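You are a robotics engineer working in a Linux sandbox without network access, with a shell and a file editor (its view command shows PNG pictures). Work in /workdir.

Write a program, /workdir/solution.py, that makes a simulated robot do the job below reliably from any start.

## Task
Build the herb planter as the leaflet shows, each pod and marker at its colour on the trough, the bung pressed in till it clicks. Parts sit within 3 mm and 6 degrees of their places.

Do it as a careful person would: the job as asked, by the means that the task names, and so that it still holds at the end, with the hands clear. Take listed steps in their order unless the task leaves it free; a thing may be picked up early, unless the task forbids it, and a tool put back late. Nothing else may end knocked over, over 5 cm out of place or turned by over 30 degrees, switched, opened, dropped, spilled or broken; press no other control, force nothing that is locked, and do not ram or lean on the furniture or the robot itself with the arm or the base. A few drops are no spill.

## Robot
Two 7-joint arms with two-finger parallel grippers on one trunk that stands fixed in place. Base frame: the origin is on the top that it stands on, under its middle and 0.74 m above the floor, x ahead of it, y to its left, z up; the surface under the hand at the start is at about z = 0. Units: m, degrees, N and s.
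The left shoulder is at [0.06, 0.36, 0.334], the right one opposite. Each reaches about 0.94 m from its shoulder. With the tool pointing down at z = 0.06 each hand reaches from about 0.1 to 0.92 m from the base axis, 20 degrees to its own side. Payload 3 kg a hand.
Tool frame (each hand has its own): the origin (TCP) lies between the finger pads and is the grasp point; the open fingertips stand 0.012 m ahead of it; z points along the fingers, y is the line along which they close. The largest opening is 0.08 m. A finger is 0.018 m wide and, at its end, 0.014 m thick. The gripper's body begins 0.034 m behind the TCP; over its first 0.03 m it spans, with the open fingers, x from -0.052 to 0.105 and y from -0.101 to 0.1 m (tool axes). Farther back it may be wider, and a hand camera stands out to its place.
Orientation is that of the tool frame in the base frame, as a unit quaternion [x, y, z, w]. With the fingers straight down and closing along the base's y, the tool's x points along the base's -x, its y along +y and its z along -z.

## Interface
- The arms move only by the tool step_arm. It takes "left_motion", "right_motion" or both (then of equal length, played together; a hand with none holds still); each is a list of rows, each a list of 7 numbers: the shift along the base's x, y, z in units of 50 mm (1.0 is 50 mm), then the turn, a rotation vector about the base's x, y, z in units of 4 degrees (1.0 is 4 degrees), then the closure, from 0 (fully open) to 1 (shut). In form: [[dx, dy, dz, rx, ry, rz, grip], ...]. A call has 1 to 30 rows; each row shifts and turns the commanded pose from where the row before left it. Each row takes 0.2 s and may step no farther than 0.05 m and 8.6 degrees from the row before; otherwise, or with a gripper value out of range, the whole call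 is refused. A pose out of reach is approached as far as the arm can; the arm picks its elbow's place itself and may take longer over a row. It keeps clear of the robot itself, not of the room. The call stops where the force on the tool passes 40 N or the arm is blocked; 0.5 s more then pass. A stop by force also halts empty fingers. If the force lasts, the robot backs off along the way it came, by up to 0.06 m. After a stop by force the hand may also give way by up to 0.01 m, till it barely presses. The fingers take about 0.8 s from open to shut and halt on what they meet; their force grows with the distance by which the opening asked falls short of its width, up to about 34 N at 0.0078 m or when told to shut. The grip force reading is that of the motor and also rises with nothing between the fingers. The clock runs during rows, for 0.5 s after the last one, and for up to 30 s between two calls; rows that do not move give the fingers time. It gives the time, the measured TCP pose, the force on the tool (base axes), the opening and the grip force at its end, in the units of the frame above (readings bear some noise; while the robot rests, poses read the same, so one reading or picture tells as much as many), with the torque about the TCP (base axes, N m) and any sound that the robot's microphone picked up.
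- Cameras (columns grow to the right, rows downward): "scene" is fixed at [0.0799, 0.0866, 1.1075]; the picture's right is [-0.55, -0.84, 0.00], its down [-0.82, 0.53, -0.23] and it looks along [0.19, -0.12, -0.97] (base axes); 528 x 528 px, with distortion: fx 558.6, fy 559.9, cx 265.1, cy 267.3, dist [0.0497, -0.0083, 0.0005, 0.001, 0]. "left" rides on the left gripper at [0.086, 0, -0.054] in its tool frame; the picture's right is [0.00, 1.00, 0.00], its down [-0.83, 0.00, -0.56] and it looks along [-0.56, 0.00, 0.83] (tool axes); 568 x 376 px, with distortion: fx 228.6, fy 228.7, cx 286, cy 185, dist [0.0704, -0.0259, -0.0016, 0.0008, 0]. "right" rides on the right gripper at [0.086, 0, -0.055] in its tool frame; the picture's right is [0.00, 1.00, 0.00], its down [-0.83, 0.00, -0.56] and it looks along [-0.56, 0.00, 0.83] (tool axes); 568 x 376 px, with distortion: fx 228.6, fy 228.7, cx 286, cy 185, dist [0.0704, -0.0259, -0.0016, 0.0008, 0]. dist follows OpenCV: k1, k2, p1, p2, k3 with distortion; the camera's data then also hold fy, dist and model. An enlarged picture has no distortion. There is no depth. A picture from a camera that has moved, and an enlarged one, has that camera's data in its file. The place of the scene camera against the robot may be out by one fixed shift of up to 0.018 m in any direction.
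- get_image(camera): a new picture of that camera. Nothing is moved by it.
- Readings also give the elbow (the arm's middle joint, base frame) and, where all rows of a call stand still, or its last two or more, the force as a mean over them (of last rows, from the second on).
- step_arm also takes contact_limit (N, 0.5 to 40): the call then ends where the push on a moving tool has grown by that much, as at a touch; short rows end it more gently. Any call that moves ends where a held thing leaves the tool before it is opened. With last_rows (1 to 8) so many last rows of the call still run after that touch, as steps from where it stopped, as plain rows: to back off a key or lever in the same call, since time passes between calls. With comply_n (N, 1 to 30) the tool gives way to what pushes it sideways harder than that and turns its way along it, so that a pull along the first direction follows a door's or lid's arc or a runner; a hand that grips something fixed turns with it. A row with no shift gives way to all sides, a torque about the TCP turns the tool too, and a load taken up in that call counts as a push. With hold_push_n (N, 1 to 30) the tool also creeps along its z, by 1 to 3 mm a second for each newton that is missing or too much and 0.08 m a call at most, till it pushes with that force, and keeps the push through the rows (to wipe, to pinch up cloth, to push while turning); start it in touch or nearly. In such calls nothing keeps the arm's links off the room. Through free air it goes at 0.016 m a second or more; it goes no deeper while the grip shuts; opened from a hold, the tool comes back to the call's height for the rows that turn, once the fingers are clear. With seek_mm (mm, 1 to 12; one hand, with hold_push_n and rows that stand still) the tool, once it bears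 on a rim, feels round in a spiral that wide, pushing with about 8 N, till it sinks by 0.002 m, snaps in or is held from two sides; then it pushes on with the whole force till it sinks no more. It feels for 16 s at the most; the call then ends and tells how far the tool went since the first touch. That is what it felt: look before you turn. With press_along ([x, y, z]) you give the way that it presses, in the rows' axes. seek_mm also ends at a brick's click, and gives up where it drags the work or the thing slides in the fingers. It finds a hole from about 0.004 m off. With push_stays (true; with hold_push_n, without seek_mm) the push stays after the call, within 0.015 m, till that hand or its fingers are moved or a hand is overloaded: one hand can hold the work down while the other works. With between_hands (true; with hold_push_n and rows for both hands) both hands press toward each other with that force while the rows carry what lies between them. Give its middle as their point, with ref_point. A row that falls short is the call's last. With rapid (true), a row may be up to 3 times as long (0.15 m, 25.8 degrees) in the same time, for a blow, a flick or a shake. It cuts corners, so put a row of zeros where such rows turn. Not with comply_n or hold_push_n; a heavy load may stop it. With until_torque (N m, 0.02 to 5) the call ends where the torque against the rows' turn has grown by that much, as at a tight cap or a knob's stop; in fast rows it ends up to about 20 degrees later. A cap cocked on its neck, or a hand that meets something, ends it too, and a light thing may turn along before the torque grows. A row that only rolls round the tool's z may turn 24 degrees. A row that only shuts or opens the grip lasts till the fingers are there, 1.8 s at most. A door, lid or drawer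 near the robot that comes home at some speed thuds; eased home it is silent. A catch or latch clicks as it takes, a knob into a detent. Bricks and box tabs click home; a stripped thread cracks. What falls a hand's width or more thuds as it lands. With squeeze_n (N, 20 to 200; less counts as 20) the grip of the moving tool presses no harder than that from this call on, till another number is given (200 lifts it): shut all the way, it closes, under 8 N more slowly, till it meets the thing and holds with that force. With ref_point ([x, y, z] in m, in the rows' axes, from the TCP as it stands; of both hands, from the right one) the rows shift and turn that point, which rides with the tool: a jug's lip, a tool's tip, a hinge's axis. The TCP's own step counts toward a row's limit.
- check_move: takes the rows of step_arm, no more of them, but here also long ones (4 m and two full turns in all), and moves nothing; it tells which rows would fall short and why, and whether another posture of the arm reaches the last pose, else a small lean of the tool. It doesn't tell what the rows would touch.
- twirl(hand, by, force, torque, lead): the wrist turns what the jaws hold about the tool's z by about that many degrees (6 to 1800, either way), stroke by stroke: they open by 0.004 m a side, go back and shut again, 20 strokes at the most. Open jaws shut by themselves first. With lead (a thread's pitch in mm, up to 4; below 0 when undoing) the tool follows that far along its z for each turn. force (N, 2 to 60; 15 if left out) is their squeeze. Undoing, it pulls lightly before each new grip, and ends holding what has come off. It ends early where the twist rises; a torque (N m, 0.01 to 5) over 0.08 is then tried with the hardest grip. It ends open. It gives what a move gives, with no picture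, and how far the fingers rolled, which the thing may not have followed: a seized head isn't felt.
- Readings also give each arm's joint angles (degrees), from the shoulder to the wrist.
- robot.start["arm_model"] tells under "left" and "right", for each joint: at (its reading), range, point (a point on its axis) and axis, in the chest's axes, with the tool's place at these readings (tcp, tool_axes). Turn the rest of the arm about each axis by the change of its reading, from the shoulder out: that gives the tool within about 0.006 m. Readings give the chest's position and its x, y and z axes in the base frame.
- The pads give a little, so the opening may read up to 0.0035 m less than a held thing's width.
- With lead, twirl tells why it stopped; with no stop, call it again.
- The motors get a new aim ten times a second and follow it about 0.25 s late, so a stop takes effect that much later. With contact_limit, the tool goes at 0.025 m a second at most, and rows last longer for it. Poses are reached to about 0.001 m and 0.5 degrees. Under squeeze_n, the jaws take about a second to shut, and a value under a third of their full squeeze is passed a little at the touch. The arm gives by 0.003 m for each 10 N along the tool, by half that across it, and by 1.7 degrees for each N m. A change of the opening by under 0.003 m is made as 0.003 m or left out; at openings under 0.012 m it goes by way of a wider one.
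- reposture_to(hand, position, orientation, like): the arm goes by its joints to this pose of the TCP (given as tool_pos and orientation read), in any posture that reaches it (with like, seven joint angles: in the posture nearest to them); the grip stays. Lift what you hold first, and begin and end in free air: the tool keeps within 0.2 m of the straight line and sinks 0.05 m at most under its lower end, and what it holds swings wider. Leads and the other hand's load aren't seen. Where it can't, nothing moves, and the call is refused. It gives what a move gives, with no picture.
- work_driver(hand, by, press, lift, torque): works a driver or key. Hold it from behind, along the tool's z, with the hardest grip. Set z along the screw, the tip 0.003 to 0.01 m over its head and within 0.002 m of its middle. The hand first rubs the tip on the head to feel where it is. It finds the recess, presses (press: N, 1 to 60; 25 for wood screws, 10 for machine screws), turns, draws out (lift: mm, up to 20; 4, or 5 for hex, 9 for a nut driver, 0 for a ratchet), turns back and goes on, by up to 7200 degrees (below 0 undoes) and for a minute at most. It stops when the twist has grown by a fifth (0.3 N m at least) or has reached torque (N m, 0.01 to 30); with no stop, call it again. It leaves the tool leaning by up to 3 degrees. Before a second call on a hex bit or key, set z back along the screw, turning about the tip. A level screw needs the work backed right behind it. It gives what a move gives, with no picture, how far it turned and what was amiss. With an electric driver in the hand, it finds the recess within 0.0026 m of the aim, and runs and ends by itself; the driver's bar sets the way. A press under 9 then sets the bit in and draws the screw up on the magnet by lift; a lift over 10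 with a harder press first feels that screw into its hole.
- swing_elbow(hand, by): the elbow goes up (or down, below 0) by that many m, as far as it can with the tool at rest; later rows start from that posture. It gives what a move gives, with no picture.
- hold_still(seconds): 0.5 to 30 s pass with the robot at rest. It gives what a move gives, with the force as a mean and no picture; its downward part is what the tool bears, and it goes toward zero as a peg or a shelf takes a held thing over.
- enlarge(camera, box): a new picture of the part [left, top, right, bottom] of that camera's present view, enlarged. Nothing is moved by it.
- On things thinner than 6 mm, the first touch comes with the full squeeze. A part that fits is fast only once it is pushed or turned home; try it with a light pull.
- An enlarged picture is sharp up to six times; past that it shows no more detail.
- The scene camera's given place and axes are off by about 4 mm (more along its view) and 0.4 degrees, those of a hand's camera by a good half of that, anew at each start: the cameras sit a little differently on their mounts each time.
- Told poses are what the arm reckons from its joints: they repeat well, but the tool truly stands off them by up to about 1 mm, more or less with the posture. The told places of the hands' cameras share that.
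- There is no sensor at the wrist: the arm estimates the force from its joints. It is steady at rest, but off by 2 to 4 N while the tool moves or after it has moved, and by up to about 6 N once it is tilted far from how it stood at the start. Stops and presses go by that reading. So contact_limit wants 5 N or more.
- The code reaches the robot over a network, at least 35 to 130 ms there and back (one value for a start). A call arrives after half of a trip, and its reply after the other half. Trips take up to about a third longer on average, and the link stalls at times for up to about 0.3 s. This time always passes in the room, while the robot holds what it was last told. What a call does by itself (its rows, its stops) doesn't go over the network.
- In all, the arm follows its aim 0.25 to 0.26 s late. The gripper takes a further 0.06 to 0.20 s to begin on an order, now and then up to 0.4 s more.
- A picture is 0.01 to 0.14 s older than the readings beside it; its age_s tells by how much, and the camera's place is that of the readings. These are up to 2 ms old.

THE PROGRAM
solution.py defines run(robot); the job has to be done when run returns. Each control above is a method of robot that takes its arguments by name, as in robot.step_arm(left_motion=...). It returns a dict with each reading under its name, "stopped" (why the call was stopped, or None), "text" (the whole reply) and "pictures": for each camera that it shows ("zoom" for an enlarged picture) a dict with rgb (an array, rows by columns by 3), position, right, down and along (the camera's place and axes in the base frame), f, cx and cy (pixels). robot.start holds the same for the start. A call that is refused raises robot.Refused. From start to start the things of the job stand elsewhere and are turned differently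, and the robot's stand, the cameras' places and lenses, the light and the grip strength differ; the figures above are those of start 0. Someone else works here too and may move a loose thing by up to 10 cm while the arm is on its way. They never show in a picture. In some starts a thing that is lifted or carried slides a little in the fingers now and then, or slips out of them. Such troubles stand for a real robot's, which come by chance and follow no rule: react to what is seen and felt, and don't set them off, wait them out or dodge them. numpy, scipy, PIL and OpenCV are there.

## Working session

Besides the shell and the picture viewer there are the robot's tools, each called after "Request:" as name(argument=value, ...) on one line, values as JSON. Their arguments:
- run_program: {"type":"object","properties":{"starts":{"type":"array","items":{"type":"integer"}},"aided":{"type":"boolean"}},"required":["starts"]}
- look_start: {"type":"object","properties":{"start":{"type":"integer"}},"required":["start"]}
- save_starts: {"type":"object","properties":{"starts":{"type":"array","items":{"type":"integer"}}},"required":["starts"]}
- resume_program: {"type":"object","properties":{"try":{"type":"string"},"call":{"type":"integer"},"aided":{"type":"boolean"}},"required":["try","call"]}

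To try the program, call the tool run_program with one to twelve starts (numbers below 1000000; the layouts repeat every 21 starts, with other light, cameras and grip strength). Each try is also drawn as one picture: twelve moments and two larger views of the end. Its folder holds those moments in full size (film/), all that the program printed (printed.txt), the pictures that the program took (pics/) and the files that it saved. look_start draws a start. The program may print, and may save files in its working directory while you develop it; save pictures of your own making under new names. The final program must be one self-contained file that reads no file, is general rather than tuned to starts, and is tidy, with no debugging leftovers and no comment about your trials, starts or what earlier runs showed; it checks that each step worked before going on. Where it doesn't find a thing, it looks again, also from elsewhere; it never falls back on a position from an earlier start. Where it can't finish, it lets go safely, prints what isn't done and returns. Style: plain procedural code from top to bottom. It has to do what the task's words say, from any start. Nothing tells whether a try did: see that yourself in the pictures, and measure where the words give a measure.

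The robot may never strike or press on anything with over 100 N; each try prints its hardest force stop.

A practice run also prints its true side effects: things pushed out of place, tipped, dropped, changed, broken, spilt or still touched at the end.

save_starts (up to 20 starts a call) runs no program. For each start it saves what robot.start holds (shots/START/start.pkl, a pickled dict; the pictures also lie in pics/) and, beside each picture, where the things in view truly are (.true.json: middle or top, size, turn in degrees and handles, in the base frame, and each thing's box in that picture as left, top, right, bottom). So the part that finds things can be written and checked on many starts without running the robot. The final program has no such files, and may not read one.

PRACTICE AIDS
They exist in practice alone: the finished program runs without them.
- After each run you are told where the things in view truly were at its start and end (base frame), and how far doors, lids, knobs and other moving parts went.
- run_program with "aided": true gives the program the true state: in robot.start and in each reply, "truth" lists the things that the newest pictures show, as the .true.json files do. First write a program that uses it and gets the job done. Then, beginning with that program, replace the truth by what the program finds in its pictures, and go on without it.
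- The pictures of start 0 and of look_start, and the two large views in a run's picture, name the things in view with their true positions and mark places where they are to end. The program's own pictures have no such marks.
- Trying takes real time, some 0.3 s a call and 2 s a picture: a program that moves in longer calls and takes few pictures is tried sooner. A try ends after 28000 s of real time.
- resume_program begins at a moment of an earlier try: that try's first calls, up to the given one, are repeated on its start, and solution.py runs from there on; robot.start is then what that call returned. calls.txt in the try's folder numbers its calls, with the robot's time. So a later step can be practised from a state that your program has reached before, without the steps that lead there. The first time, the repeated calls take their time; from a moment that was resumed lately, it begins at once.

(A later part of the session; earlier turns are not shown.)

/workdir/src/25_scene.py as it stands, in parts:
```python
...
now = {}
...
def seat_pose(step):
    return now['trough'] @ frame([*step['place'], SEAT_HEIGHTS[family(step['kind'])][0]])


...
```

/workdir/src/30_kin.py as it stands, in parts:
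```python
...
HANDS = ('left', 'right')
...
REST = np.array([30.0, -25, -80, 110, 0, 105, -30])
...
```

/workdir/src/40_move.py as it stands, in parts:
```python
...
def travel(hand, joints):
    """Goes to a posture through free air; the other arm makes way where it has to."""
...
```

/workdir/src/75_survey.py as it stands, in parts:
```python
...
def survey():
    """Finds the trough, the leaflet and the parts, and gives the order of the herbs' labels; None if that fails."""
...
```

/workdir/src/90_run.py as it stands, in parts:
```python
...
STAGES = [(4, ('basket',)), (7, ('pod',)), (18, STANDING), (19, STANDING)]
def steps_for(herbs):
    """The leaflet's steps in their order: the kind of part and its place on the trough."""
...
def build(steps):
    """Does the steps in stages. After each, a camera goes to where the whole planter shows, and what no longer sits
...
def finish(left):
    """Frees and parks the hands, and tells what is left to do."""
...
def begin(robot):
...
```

Request:
resume_program(try="078_start212", call=510)

```text
start 212: the program ran to its end; ended at 1856 s after 286 calls; force stops 0; side effects: none; picture: runs/081_start212/film.png
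truly, at the start (base frame, m): herb planter trough middle [0.362, -0.133, 0.041], turned -91.0 degrees; pot plate middle [0.258, -0.111, 0.018], turned -96.0 degrees; pot basket middle [0.264, -0.366, 0.038], turned -91.0 degrees; seedling dome middle [0.265, -0.494, 0.037], turned 121.0 degrees; basil pod middle [0.35, 0.092, 0.042], turned -91.0 degrees; basil marker middle [0.316, 0.158, 0.034], turned -91.0 degrees; pot basket middle [0.356, -0.368, 0.038], turned -91.0 degrees; seedling dome middle [0.354, -0.463, 0.037], turned -91.0 degrees; thyme pod middle [0.456, 0.076, 0.042], turned -26.0 degrees; thyme marker middle [0.371, 0.157, 0.034], turned -91.0 degrees; pot basket middle [0.485, -0.365, 0.038], turned 149.0 degrees; seedling dome middle [0.447, -0.54, 0.033], turned 36.0 degrees; chives pod middle [0.222, 0.087, 0.042], turned 69.0 degrees; chives marker middle [0.261, 0.16, 0.034], turned -91.0 degrees; gauge tube middle [0.278, 0.224, 0.052], turned -91.0 degrees; level float middle [0.343, 0.223, 0.06], turned -91.0 degrees
truly, at the end (base frame, m): herb planter trough middle [0.362, -0.133, 0.041], turned -91.0 degrees; pot plate middle [0.37, -0.133, 0.074], turned -91.0 degrees; pot basket middle [0.369, -0.2, 0.063], turned -35.0 degrees; seedling dome middle [0.37, -0.133, 0.108], turned -166.0 degrees; basil pod middle [0.371, -0.068, 0.071], turned -93.0 degrees; basil marker middle [0.316, 0.158, 0.034], turned -91.0 degrees; pot basket middle [0.371, -0.133, 0.063], turned -44.0 degrees; seedling dome middle [0.372, -0.067, 0.108], turned -67.0 degrees; thyme pod middle [0.37, -0.134, 0.071], turned -72.0 degrees; thyme marker middle [0.371, 0.157, 0.034], turned -91.0 degrees; pot basket middle [0.372, -0.067, 0.063], turned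 -168.0 degrees; seedling dome middle [0.527, -0.416, 0.029], turned 127.0 degrees; chives pod middle [0.368, -0.199, 0.071], turned 10.0 degrees; chives marker middle [0.261, 0.16, 0.034], turned -91.0 degrees; gauge tube middle [0.278, 0.224, 0.052], turned -91.0 degrees; level float middle [0.343, 0.223, 0.06], turned -91.0 degrees
Not done: basket, basket, basket, dome, green marker, purple marker, yellow marker, bung, tube, float, post, post, bar.
```

```bash
cd /workdir && ls runs | tail -8 && cat dev/probe3.py && echo ---- && cat runs/081_start212/debug.txt | head -80; cat runs/081_start212/printed.txt | tail
```

```text
078_start212
078_start213
078_start215
078_start216
078_start217
079_start212
080_start212
081_start212

def _run(robot):
    begin(robot)
    now['lens'] = {h: robot.get_image(camera=h)['pictures'][h] for h in HANDS}
    every = now['parts']; now['parts'] = every[9:]
    travel('right', REST)
    herbs = survey()
    now['parts'] = every; steps = steps_for(herbs)
    for st, p in list(zip(steps, every))[:9]: p.update(pose=seat_pose(st), seat=st, checked=True)
    finish(build(steps))
----
leaflet [-42. 184.  -0.] 0.0
[1281  16] survey ['green', 'purple', 'yellow'] [ 361.95 -132.6     1.22    0.07  -91.48] {'left': array([ 0.03, -0.05]), 'right': array([ 0.02, -0.06])} {'left': array([ 2.08,  3.53,  2.2 ,  0.26, -0.03,  0.06]), 'right': array([ 1.29,  1.29, -1.88,  0.29, -0.11,  0.17])}
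    dome 0.52 t89 | green marker 0.66 | purple marker 0.67 | yellow marker 0.56 | bung 0.51 | tube 0.51 | float 0.78 | post 0.82 | post 0.70 | bar 0.81
[1318  16] LOOK OVER ('basket',) [ 183.81 -132.86  329.27]
[1318  17]    trough 0.74 [-0.14  0.21  0.05  0.01]
[1318  17]    confirm 0.00 [0. 0. 0. 0. 0. 0.] 
[1321  18]    trough 0.73 [-0.05  0.03  0.18  0.  ]
[1321  18]    confirm 0.00 [0. 0. 0. 0. 0. 0.] 
[1325  19]    trough 0.70 [-0.01  0.02 -0.07  0.02]
[1325  19]    confirm 0.00 [0. 0. 0. 0. 0. 0.] 
[1330  20]    trough 0.68 [-0.01 -0.09  0.02  0.  ]
[1330  20]    confirm 0.00 [0. 0. 0. 0. 0. 0.] 
Setback: the basket does not show at its seat.
[1330  20] search basket [371.81 -66.61  36.39]
[1485  54]   found False
[1485  54] search basket [371.81 -66.61  36.39]
[1662  88]   found False
Setback: the basket is nowhere to be seen.
[1662  88] search basket [371.81 -66.61  36.39]
[1834 122]   found False
Setback: the basket is nowhere to be seen.
Setback: the basket is nowhere to be seen.
Setback: the basket is nowhere to be seen.
Setback: the basket is nowhere to be seen.
Setback: the basket is nowhere to be seen.
Setback: the basket is nowhere to be seen.
Setback: the basket is nowhere to be seen.
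Setback: the basket is nowhere to be seen.
Setback: the basket is nowhere to be seen.
Setback: the basket is nowhere to be seen.
Setback: the basket is nowhere to be seen.
Setback: the basket is nowhere to be seen.
Setback: the basket is nowhere to be seen.
Setback: the basket is nowhere to be seen.
Not done: basket, basket, basket, dome, green marker, purple marker, yellow marker, bung, tube, float, post, post, bar.
cpu 245
Not done: basket, basket, basket, dome, green marker, purple marker, yellow marker, bung, tube, float, post, post, bar.
```

```bash
cd /workdir && cat src/90_run.py && wc -l src/*.py && cat dev/build.sh
```

```text
# ---------------------------------------------------------------- the job

MOST_GOES = 16

# After how many steps the planter is looked over, before the next ones cover or hem in these parts, and at the end.
STAGES = [(4, ('basket',)), (7, ('pod',)), (18, STANDING), (19, STANDING)]


def steps_for(herbs):
    """The leaflet's steps in their order: the kind of part and its place on the trough."""
    pots = [(k * PITCH, 8) for k in (-1, 0, 1)]
    steps = [('plate', (0, 8)),
             *[('basket', pot) for pot in pots],
             *[(herb + ' pod', pot) for herb, pot in zip(herbs, pots)],
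             *[('dome', pot) for pot in pots],
             *[(herb + ' marker', (pot[0], -39)) for herb, pot in zip(herbs, pots)],
             ('bung', (-121, -30)), ('tube', (121, -30)), ('float', (121, -30)),
             *[('post', place) for place in POST_PLACES],
             ('bar', (0, 8))]
    return [{'kind': kind, 'place': place, 'spare': False, 'goes': 0} for kind, place in steps]


def parts_for(step):
    """The loose parts that could serve a step, after a search for any that have gone missing."""
    for part in lost_parts():
        if part['pose'] is None and not part['searches']:
            search(part)
    parts = [part for part in now['parts'] if part['kind'] == step['kind'] and part['seat'] is None]
    if all(part['pose'] is None for part in parts) and parts[0]['searches'] < 3:
        search(parts[0])
    if all(part['pose'] is None for part in parts):
        raise Setback('the %s is nowhere to be seen' % step['kind'])
    return [part for part in parts if part['pose'] is not None]


def move_part(plan):
    """Takes a part and puts it at its goal; if that fails three times, it is set down."""
    part, hand, step = plan['part'], plan['hand'], plan['goal']['step']
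    take(plan)
    for _ in range(3):
        if now['held'][hand]:
            attempt(put, hand, seat_goal(part, step) if step else plan['goal'])
    if now['held'][hand]:
        set_down(hand)


def bring_part(step):
    """Makes one move toward having a part at a step's seat, unless one has already fallen into place. To redo an
    earlier step, the bar has to come off first."""
    parts, bar = parts_for(step), now['parts'][-1]
    for part in parts:
        if sits_at(step, part['pose']):
            part.update(seat=step, checked=False)
            return
    if step['kind'] != 'bar' and bar['pose'] is not None and bar['pose'][2, 3] > 2 * TOP:
        bar['seat'], parts = None, [bar]
        plan = plan_to_spot(bar)
    else:
        plan = plan_step(step, parts)
    if plan is None:
        lose(parts[0], 'cannot be taken as it seems to lie')
    move_part(plan)


def try_step(step):
    """One go at a step: brings a part if its seat is empty, and checks the one that is there."""
    if not parts_at(step):
        bring_part(step)
    for part in parts_at(step):
        if part['kind'] != 'bung':
            confirm(part)
        elif not any(attempt(press_home, part, push) or has_clicked() for push in BUNG_PUSHES):
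            lose(part, 'does not go home')
        part['checked'] = True


def steps_left(steps):
    return [step for step in steps if not any(part['checked'] for part in parts_at(step))]


def work_through(steps):
    """Works on the first step that is not done, until none is left or one has had too many goes; tells which."""
    while steps_left(steps):
        step = steps_left(steps)[0]
        if step['goes'] == MOST_GOES:
            return False
        step['goes'] += 1
        attempt(try_step, step)
    return True


def build(steps):
    """Does the steps in stages. After each, a camera goes to where the whole planter shows, and what no longer sits
    at its seat is put back. Gives the steps that are left."""
    for count, families in STAGES:
        if not work_through(steps[:count]):
            break
        travel('right', REST)
        aim_camera('left', carry(now['trough'], (0, 0, 100)), 0, 38, 290)
        doubt(families)
    work_through(steps)
    return steps_left(steps)


def finish(left):
    """Frees and parks the hands, and tells what is left to do."""
    for hand in HANDS:
        if now['held'][hand]:
            attempt(set_down, hand)
        rise(hand)
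        travel(hand, REST)
    print('Not done: %s.' % ', '.join(step['kind'] for step in left) if left else 'The planter is built.')


def begin(robot):
    now.clear()
    now.update({'robot': robot, 'trough': None, 'fixtures': UNSEEN, 'lens': robot.start['pictures'], 'heard': '',
                'missed': {hand: [] for hand in HANDS}, 'closure': dict.fromkeys(HANDS, 0),
                'held': dict.fromkeys(HANDS), 'tool offset': dict.fromkeys(HANDS, np.zeros(3))})
    now['parts'] = [{'kind': step['kind'], 'pose': None, 'last pose': None, 'seat': None, 'checked': False,
                     'bound for': None, 'has stuck': False, 'searches': 1, 'shifts': 0} for step in steps_for(HERBS)]
    note(robot.start)
    now['aim'] = {hand: tool_of(hand) for hand in HANDS}


def run(robot):
    begin(robot)
    travel('right', REST)
    herbs = survey() or survey()
    if herbs is None:
        print('The trough or its labels could not be made out.')
    finish(build(steps_for(herbs)) if herbs else steps_for(HERBS))
     7 src/00_head.py
   154 src/10_math.py
   135 src/20_parts.py
   113 src/25_scene.py
    81 src/30_kin.py
   155 src/32_clear.py
   184 src/40_move.py
    88 src/50_cam.py
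    75 src/55_colour.py
   229 src/60_fit.py
   290 src/65_find.py
   298 src/70_plan.py
   123 src/75_survey.py
   369 src/80_handle.py
   132 src/90_run.py
  2433 total
#!/bin/bash
# usage: build.sh [extra files]  -> solution.py
cd /workdir
python3 - "$@" <<'P'
import glob,sys
s='\n\n'.join(open(f).read() for f in sorted(glob.glob('src/*.py')))
for f in sys.argv[1:]: s+=open(f).read()
open('solution.py','w').write(s)
compile(s,'solution.py','exec'); print(len(s.splitlines()),'lines')
P
```

```bash
cd /workdir && cat > dev/probe3.py <<'E'

def _run(robot):
    begin(robot)
    STAGES[:] = STAGES[2:]
    now['lens'] = {h: robot.get_image(camera=h)['pictures'][h] for h in HANDS}
    every = now['parts']; now['parts'] = every[9:]
    travel('right', REST)
    herbs = survey()
    now['parts'] = every; steps = steps_for(herbs)
    for st, p in list(zip(steps, every))[:9]: p.update(pose=seat_pose(st), seat=st, checked=True)
    finish(build(steps))
E
dev/build.sh dev/tail.py dev/probe3.py
```

```text
2565 lines
```

Request:
resume_program(try="078_start212", call=510)

```text
start 212: the program ran to its end; ended at 1922 s after 368 calls; force stops 0; side effects: none; picture: runs/082_start212/film.png
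truly, at the start (base frame, m): herb planter trough middle [0.362, -0.133, 0.041], turned -91.0 degrees; pot plate middle [0.258, -0.111, 0.018], turned -96.0 degrees; pot basket middle [0.264, -0.366, 0.038], turned -91.0 degrees; seedling dome middle [0.265, -0.494, 0.037], turned 121.0 degrees; basil pod middle [0.35, 0.092, 0.042], turned -91.0 degrees; basil marker middle [0.316, 0.158, 0.034], turned -91.0 degrees; pot basket middle [0.356, -0.368, 0.038], turned -91.0 degrees; seedling dome middle [0.354, -0.463, 0.037], turned -91.0 degrees; thyme pod middle [0.456, 0.076, 0.042], turned -26.0 degrees; thyme marker middle [0.371, 0.157, 0.034], turned -91.0 degrees; pot basket middle [0.485, -0.365, 0.038], turned 149.0 degrees; seedling dome middle [0.447, -0.54, 0.033], turned 36.0 degrees; chives pod middle [0.222, 0.087, 0.042], turned 69.0 degrees; chives marker middle [0.261, 0.16, 0.034], turned -91.0 degrees; gauge tube middle [0.278, 0.224, 0.052], turned -91.0 degrees; level float middle [0.343, 0.223, 0.06], turned -91.0 degrees
truly, at the end (base frame, m): herb planter trough middle [0.361, -0.133, 0.041], turned -91.0 degrees; pot plate middle [0.37, -0.133, 0.074], turned -91.0 degrees; pot basket middle [0.368, -0.199, 0.063], turned -35.0 degrees; seedling dome middle [0.37, -0.133, 0.108], turned -166.0 degrees; basil pod middle [0.371, -0.068, 0.071], turned -93.0 degrees; basil marker middle [0.324, -0.066, 0.079], turned -91.0 degrees; pot basket middle [0.37, -0.133, 0.063], turned -44.0 degrees; seedling dome middle [0.372, -0.067, 0.108], turned -67.0 degrees; thyme pod middle [0.369, -0.133, 0.071], turned -71.0 degrees; thyme marker middle [0.322, -0.132, 0.079], turned -91.0 degrees; pot basket middle [0.371, -0.067, 0.063], turned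 -168.0 degrees; seedling dome middle [0.368, -0.199, 0.108], turned 52.0 degrees; chives pod middle [0.367, -0.199, 0.071], turned 10.0 degrees; chives marker middle [0.321, -0.198, 0.079], turned -91.0 degrees; gauge tube middle [0.329, -0.253, 0.06], turned 49.0 degrees; level float middle [0.33, -0.253, 0.068], turned -79.0 degrees
The planter is built.
```

```bash
cd /workdir && dev/build.sh && python3 dev/lint.py; cat src/00_head.py src/10_math.py src/20_parts.py src/25_scene.py
```

```text
2461 lines
unused function run
['s pose with its middle over a spot and its lowest point at the spot', 'joint angles', 'orientation', 'left the tool', 'has slipped out of the fingers', 'measured', 'down', 'along', 'position', 'zoom', 'tinge', 'cholesky', 's pose together with how each hand', 'same', 's pose in the part', 'the trough is nowhere to be seen', 'is not where it was', 'the trough was not where it had been', 's place for the plate', 'the plate has caught on the rim', 'has been set down as it was held', 'snap', 'click', 'the bung cannot be reached', 'the bung has not clicked home', 'does not show at its seat', 'cannot be taken as it seems to lie', 'does not go home']
over120 0 over130 0 (120, 2090)
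"""Builds the herb planter with two arms. Lengths are in mm and angles in degrees throughout."""
from functools import lru_cache
from itertools import islice

import cv2
import numpy as np
from scipy.spatial.transform import Rotation
# ---------------------------------------------------------------- small geometry

UP = np.array([0.0, 0.0, 1.0])
DOWN = np.diag([-1.0, 1.0, -1.0])


def unit(v):
    v = np.asarray(v, float)
    return v / np.maximum(np.linalg.norm(v, axis=-1, keepdims=True), 1e-12)


def rot(axis, degrees):
    """Rotation matrices about the axis 0, 1 or 2."""
    a = np.radians(np.asarray(degrees, float))
    m = np.zeros(a.shape + (3, 3))
    i, j = (axis + 1) % 3, (axis + 2) % 3
    m[..., axis, axis] = 1
    m[..., i, i] = m[..., j, j] = np.cos(a)
    m[..., j, i] = np.sin(a)
    m[..., i, j] = -np.sin(a)
    return m


def turn(vector):
    return Rotation.from_rotvec(vector, degrees=True).as_matrix()


def turn_between(start, end):
    return Rotation.from_matrix(end[:3, :3] @ start[:3, :3].T).as_rotvec(degrees=True)


def frame(place=(0, 0, 0), axes=np.eye(3)):
    """4 x 4 poses from places and axes."""
    place, axes = np.asarray(place, float), np.asarray(axes, float)
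    pose = np.zeros(np.broadcast_shapes(place.shape[:-1], axes.shape[:-2]) + (4, 4))
    pose[..., :3, :3], pose[..., :3, 3], pose[..., 3, 3] = axes, place, 1
    return pose


def inverse(pose):
    back = np.swapaxes(pose[..., :3, :3], -1, -2)
    return frame(-(back @ pose[..., :3, 3:])[..., 0], back)


def trued(pose):
    """The same pose without the rounding errors that pile up in its axes."""
    return frame(pose[:3, 3], Rotation.from_matrix(pose[:3, :3]).as_matrix())


def carry(pose, points):
    """Points given in a frame, expressed outside it."""
    points = np.asarray(points, float)
    if pose.ndim == 2:
        return points @ pose[:3, :3].T + pose[:3, 3]
    return points @ np.swapaxes(pose[..., :3, :3], -1, -2) + pose[..., None, :3, 3]


def shifted(pose, by):
    pose = pose.copy()
    pose[..., :3, 3] += by
    return pose


def tip_onto(start, end):
    """The least rotation that takes one direction to another."""
    start, end = unit(start), unit(end)
    axis = np.cross(start, end)
    if np.linalg.norm(axis) < 1e-9:
        axis = np.cross(start, [0.8, 0.6, 0.01])
    return turn(unit(axis) * angle(start, end))


def angle(a, b):
    return np.degrees(np.arccos(np.clip((unit(a) * unit(b)).sum(-1), -1, 1)))


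def heading(direction):
    return np.degrees(np.arctan2(direction[1], direction[0]))


def wrapped(degrees):
    return (degrees + 180) % 360 - 180


def box(low, high):
    low, high = np.array(low, float), np.array(high, float)
    return 'box', frame((low + high) / 2), (high - low) / 2


def drum(radius, bottom, top, x=0, y=0, top_radius=None):
    return 'drum', frame([x, y, (bottom + top) / 2]), np.array([radius, top_radius or radius, (top - bottom) / 2])


def placed(pose, solids):
    return [(shape, pose @ at, size) for shape, at, size in solids]


def distance(solids, points, cap=1000.0):
    """Signed distance from points to the nearest of some boxes and drums, up to a cap."""
    flat = points.reshape(-1, 3).astype(np.float32)
    best = np.full(len(flat), cap, np.float32)
    columns = np.ascontiguousarray(flat.T)
    low, high = columns.min(1), columns.max(1)
    for shape, at, size in solids:
        reach = np.abs(at[:3, :3]) @ (size if shape == 'box' else [size[:2].max(), size[:2].max(), size[2]]) + cap
        if (at[:3, 3] - reach > high).any() or (at[:3, 3] + reach < low).any():
            continue
        near = np.abs(columns[0] - np.float32(at[0, 3])) < reach[0]
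        near &= np.abs(columns[1] - np.float32(at[1, 3])) < reach[1]
        near &= np.abs(columns[2] - np.float32(at[2, 3])) < reach[2]
        index = np.flatnonzero(near)
        x, y, z = at[:3, :3].T @ (columns[:, index] - at[:3, 3:])
        if shape == 'drum':
            over = np.array([np.hypot(x, y) - np.interp(z, [-size[2], size[2]], size[:2]), np.abs(z) - size[2]])
        else:
            over = np.abs([x, y, z]) - size[:, None]
        gap = np.sqrt((np.maximum(over, 0) ** 2).sum(0)) + np.minimum(over.max(0), 0)
        best[index] = np.minimum(best[index], gap)
    return best.reshape(points.shape[:-1])


def ray_entry(solid, eye, directions):
    """How far rays go before they enter a solid; infinite where they miss it."""
    shape, at, size = solid
    start, way = (eye - at[:3, 3]) @ at[:3, :3], directions @ at[:3, :3] + 1e-12
    one, two = (-size - start) / way, (size - start) / way
    near, far = np.minimum(one, two), np.maximum(one, two)
    if shape == 'box':
        depth = near.max(1)
        return np.where((depth <= far.min(1)) & (depth > 0), depth, np.inf)
    slope = (size[1] - size[0]) / (2 * size[2])
    radius, growth = size[:2].mean() + slope * start[2], slope * way[:, 2]
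    a, b = (way[:, :2] ** 2).sum(1) - growth ** 2, way[:, :2] @ start[:2] - radius * growth
    c = start[:2] @ start[:2] - radius ** 2
    near, far, square = near[:, 2], far[:, 2], b * b - a * c
    side = (-b - np.sqrt(np.abs(square))) / (a + 1e-15)
    depth = np.where(a * near ** 2 + 2 * b * near + c <= 0, near,
                     np.where((square > 0) & (side >= near) & (side <= far), side, np.inf))
    return np.where(depth > 0, depth, np.inf)


def hidden(solids, eye, points):
    """Which points lie behind a solid, seen from the eye."""
    ranges = np.linalg.norm(points - eye, axis=1)
    directions = (points - eye) / ranges[:, None]
    covered = np.zeros(len(points), bool)
    if len(solids) and len(points):
        centres = np.array([at[:3, 3] for _, at, _ in solids]) - eye
        along = np.clip(centres @ directions.T, 0, ranges)
        misses = (centres ** 2).sum(1)[:, None] - along * (2 * centres @ directions.T - along)
        for solid, miss in zip(solids, misses.min(1)):
            if miss < solid[2] @ solid[2]:
                covered |= ray_entry(solid, eye, directions) < ranges - 1
    return covered
# ---------------------------------------------------------------- the kit

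HERBS = ('green', 'purple', 'yellow')
TOP = 72.0
MAT_TOP = 10.0
PITCH = 66.0
POST_PLACES = [(148, 8), (-148, 8)]
LEAFLET_WIDTH = 420


def slab(length, width, bottom, top, x=0, y=0):
    return box([x - length / 2, y - width / 2, bottom], [x + length / 2, y + width / 2, top])


def hole(radius, height, x=0, y=0):
    return 'mark', drum(radius, height - 0.02, height + 0.02, x, y)


# Each kind of part as coloured pieces, standing upright on its own origin. A mark is drawn on a face.
PIECES = {
    'trough': [('trough', slab(330, 105, TOP - 0.1, TOP)), ('mark', slab(200.7, 58.7, TOP, TOP + 0.02, 0, 8)),
               hole(7.18, TOP, -148, 8), hole(7.18, TOP, 148, 8),
               hole(10.9, TOP, -121, -30), hole(10.07, TOP, 121, -30),
               *[('mark', slab(12.5, 4.5, TOP, TOP + 0.02, k * PITCH, -39)) for k in (-1, 0, 1)]],
    'plate': [('cream', slab(199.8, 57.6, 0, 15))] + [hole(21.4, z, k * PITCH) for k in (-1, 0, 1) for z in (0, 15)],
    'basket': [('black', drum(25.9, 47, 55)), ('black', drum(16.95, 0, 47, top_radius=21)), hole(19.45, 55)],
    'dome': [('cream', drum(8, 39, 51.6)), ('cream', drum(8, 51.6, 53, top_radius=6.5)), ('clear', drum(29.5, 0, 34)),
             ('clear', drum(29.5, 34, 39, top_radius=24))],
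    'bung': [('orange', drum(13.75, 8, 19.6)), ('orange', drum(13.75, 19.6, 20.6, top_radius=12.75)),
             ('orange', drum(10.6, 1.5, 8)), ('orange', drum(9.1, 0, 1.5, top_radius=10.6))],
    'tube': [('teal', drum(7.2, 0, 84)), ('glass', drum(9.8, 0.3, 83.7))],
    'float': [('red', drum(6.3, 80.2, 100)), ('red', drum(4.1, 78, 80.2, top_radius=6.3)), ('red', drum(2.4, 22, 78)),
              ('white', drum(6.7, 1, 22)), ('white', drum(5.7, 0, 1, top_radius=6.7))],
    'post': [('wood', drum(7, 2, 158)), ('wood', drum(5.5, 0, 2, top_radius=7)), ('wood', drum(4, 158, 168.5)),
             ('wood', drum(4, 168.5, 170, top_radius=2.7))],
    'bar': [('white', slab(330, 32, 0, 13)), ('mark', slab(240, 8, 13.4, 13.42)),
            *[hole(4.57, z, x) for x in (-148, 148) for z in (0, 13)]],
}
for herb in HERBS:
    PIECES[herb + ' pod'] = [(herb, drum(17.4, 54, 62)), (herb, drum(17.4, 62, 63, top_radius=16.3)),
                             ('brown', drum(17.38, 43, 54)), ('brown', drum(13.6, 1, 43, top_radius=17.38)),
                             ('brown', drum(12.5, 0, 1, top_radius=13.6))]
    PIECES[herb + ' marker'] = [(herb, slab(33.8, 3.5, 16.25, 45.8)), (herb, slab(12, 3.5, 0.2, 16.25))]


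def solids_of(kind):
    return [solid for colour, solid in PIECES[kind] if colour != 'mark']


@lru_cache(None)
def corners_of(kind):
    """The corners of the box that just holds a part."""
    halves = [(at[:3, 3], size if shape == 'box' else np.array([size[:2].max(), size[:2].max(), size[2]]))
              for shape, at, size in solids_of(kind)]
    ends = np.min([middle - half for middle, half in halves], 0), np.max([middle + half for middle, half in halves], 0)
    return np.array([[ends[i][0], ends[j][1], ends[k][2]] for i in (0, 1) for j in (0, 1) for k in (0, 1)])


def middle_of(kind):
    return corners_of(kind).mean(0)


def span_of(kind):
    return np.ptp(corners_of(kind), axis=0).max()


# The mat, the stands of the lamp bar, the holders and what stands in them, in the frame of the trough as it is found.
GROUND = [slab(779, 299, -5, MAT_TOP, 0, 2)] + [slab(14, 24, 10, 48, u, 117.3) for u in (-125, 125)]
HOLDERS = [drum(13, 10, 28, -290, 72), drum(13, 10, 28, -355, 72),
           drum(12, 10, 28, -355, -28), drum(15, 10, 28, -355, -93),
           *[slab(42, 14, 10, 27, -290, v) for v in (2, -53, -108)],
           *[drum(22, 10, 19, -225, v) for v in (-92.5, -17.5, 57.5)]]
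HOLDER_PLACES = {'post': [(-290, 72, 10), (-355, 72, 10)], 'float': [(-355, -28, 10)], 'tube': [(-355, -93, 10)],
                 'marker': [(-290, v, 11) for v in (2, -53, -108)], 'bar': [(0, 117.3, 49)]}
TROUGH_WALLS = [box([-165, -52.5, 0], [165, -21.4, TOP]), box([-165, 37.4, 0], [165, 52.5, TOP]), slab(330, 105, 0, 18),
                box([-165, -52.5, 0], [-100.4, 52.5, TOP]), box([100.4, -52.5, 0], [165, 52.5, TOP])]

# Where each kind belongs on the trough (the height of its bottom) and the height of the rim that it has to pass.
SEAT_HEIGHTS = {'plate': (66, TOP), 'basket': (35, 81), 'pod': (39, 90), 'dome': (81, 102), 'marker': (56, TOP),
                'bung': (64, TOP), 'tube': (18, TOP), 'float': (18, 102), 'post': (18, TOP), 'bar': (176, 188)}

# The parts that stand out of the finished trough, where they can be knocked off.
STANDING = ('dome', 'marker', 'float', 'post')

# The tilts at which each kind can come to rest.
RESTS = {'plate': [0, 90], 'basket': [0, 80, 180], 'pod': [0, 84, 180], 'dome': [0, 90, 139], 'marker': [0, 90],
         'bung': [0, 61, 90, 180], 'tube': [0, 90], 'float': [0, 90], 'post': [0, 90], 'bar': [0, 90, 180]}


def family(kind):
    return kind.split()[-1]


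def nearest_rest(kind, tilt):
    return min(RESTS[family(kind)], key=lambda rest: abs(rest - tilt))


def depth_of(kind):
    """How far a part goes down from the rim to its seat."""
    bottom, rim = SEAT_HEIGHTS[family(kind)]
    return rim - bottom


def is_round(kind):
    return solids_of(kind)[0][0] == 'drum'


@lru_cache(None)
def surface_of(kind, spacing=5.0):
    """Points all over a part's surface."""
    clouds = []
    for shape, at, size in solids_of(kind):
        steps = [np.linspace(-1, 1, int(2 * half / spacing) + 2) for half in size]
        if shape == 'box':
            cloud = np.stack(np.meshgrid(*steps), -1).reshape(-1, 3)
            cloud = cloud[np.abs(cloud).max(1) == 1] * size
        else:
            around = np.linspace(0, 2 * np.pi, 4 * int(1.5 * size[0] / spacing + 2), endpoint=False)
            rings = [(np.interp(z, [-1, 1], size[:2]), z * size[2]) for z in steps[2]]
            rings += [(share * size[k], z * size[2]) for k, z in enumerate((-1, 1)) for share in (0.3, 0.65)]
            cloud = np.array([(r * np.cos(a), r * np.sin(a), z) for r, z in rings for a in around])
        clouds.append(carry(at, cloud))
    return np.vstack(clouds)


def tilt_of(pose):
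    return angle(pose[..., :3, 2], UP)


def resting(kind, tilt, yaw, spot):
    """A part's pose with its middle over a spot and its lowest point at the spot's height."""
    axes = rot(2, yaw) @ rot(0, tilt)
    place = np.array(spot, float) - axes @ middle_of(kind)
    place[2] = spot[2] - (surface_of(kind) @ axes[2]).min()
    return frame(place, axes)
# ---------------------------------------------------------------- what stands where

# What is known at the moment: the robot's last readings, the hands' state and the things' poses.
now = {}

# The robot's own fixed parts, the table, and the space below, beyond and above that travelling arms stay out of.
BODY = ([box([-160, -35, 90], [82, 35, 150]), drum(52, 0, 100), box([-400, -35, 100], [30, 35, 450]),
         box([-400, -50, 450], [-40, 50, 1100])]
        + [solid for y in (-360, 360) for solid in (drum(78, 0, 145, 60, y), box([-100, y - 92, 0], [76, y + 92, 14]))])
TABLE = box([-400, -1200, -100], [1000, 1200, 0])
FENCE = [box([100, -700, 0], [700, 500, 76]), box([790, -1200, 0], [1300, 1200, 1500]),
         box([-400, -1200, 920], [1300, 1200, 1500])]

# Room left for the kit and the leaflet until they have been seen. The leaflet is always the last of the fixtures.
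UNSEEN = [box([140, -600, 0], [520, 400, 110]), box([320, 80, 0], [460, 400, 185]),
          box([520, -450, 0], [800, 300, 200]), box([570, -450, 0], [800, 300, 320])]


class Setback(Exception):
    """Something did not go as planned, and the step has to be tried afresh."""


def things_around(part=None):
    """The trough and the parts whose places are known, but for one, as solids."""
    solids = [] if now['trough'] is None else placed(now['trough'], TROUGH_WALLS)
    for other in now['parts']:
        if other is not part and other['pose'] is not None:
            solids += placed(other['pose'], solids_of(other['kind']))
    return solids


def leaflet_solids():
    return now['fixtures'][-1:]


def solids_around(part=None):
    return [TABLE] + BODY + now['fixtures'] + things_around(part)


def lost_parts():
    return [part for part in now['parts'] if part['pose'] is None]


def parts_at(step):
    return [part for part in now['parts'] if part['seat'] is step]


def doubt(families):
    """Has the seated parts of some families checked again."""
    for part in now['parts']:
        part['checked'] &= family(part['kind']) not in families


def haunts():
    """The columns of space in which the lost parts were last seen."""
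    clouds = [carry(part['last pose'], corners_of(part['kind'])) for part in lost_parts()
              if part['last pose'] is not None]
    return [box([*(cloud.min(0)[:2] - 5), 0], np.minimum(cloud.max(0) + 5, [1e4, 1e4, 190])) for cloud in clouds]


def box_of(part):
    return carry(part['pose'], corners_of(part['kind']))


def lose(part, why):
    part.update({'last pose': part['pose'], 'pose': None, 'seat': None, 'searches': 0})
    raise Setback('the %s %s' % (part['kind'], why))


def support_gap(part, pose):
    """How far a part in this pose floats over what could bear it; negative where it sinks in. In the opening that
    it was bound for, it can be at any height, unless another one sits there by now."""
    if part['bound for'] and all(other is part for other in parts_at(part['bound for'])):
        x, y, z = (pose - seat_pose(part['bound for']))[:3, 3]
        if np.hypot(x, y) < 10 and -4 < z < depth_of(part['kind']) and tilt_of(pose) < 30:
            return 0
    bearers = [TABLE] + BODY + placed(now['mat'], GROUND) + leaflet_solids() + things_around(part)
    cores = [at[:3, 3] for _, at, _ in solids_of(part['kind'])]
    return distance(bearers, carry(pose, np.vstack([surface_of(part['kind']), cores])), 30).min()


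def settled(part):
    """The pose in which a part that has been let go comes to rest."""
    kind, pose = part['kind'], part['pose']
    tilt = nearest_rest(kind, tilt_of(pose))
    axes = tip_onto(pose[:3, 2], rot(2, heading(pose[:3, 2])) @ rot(1, tilt) @ UP) @ pose[:3, :3]
    rest = frame(carry(pose, middle_of(kind)) - axes @ middle_of(kind), axes)
    return shifted(rest, -UP * support_gap(part, rest))


def seat_pose(step):
    return now['trough'] @ frame([*step['place'], SEAT_HEIGHTS[family(step['kind'])][0]])


def sits_at(step, pose):
    """Whether a part in this pose has both of its ends at a step's seat, as nearly as the cameras can tell."""
    kind, on_seat = step['kind'], inverse(seat_pose(step)) @ pose
    ends = np.outer([0, 1], [0, 0, corners_of(kind)[-1, 2]]) if is_round(kind) else corners_of(kind)
    misses = [np.linalg.norm(carry(on_seat, ends @ rot(2, half_turn)) - ends, axis=1) for half_turn in (0, 180)]
    return tilt_of(on_seat) < 5 and any(miss.mean() < 3.5 and miss.max() < 6 for miss in misses)


def load_balls(kind, in_hand):
    points = carry(in_hand, surface_of(kind, 11.0))
    return np.hstack([points, np.full((len(points), 1), 2.0)])


def set_trough(pose):
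    """Notes the trough's pose; the parts that sit on it go along."""
    for part in now['parts']:
        if part['seat'] is not None:
            part['pose'] = pose @ inverse(now['trough']) @ part['pose']
    now['trough'] = pose
```

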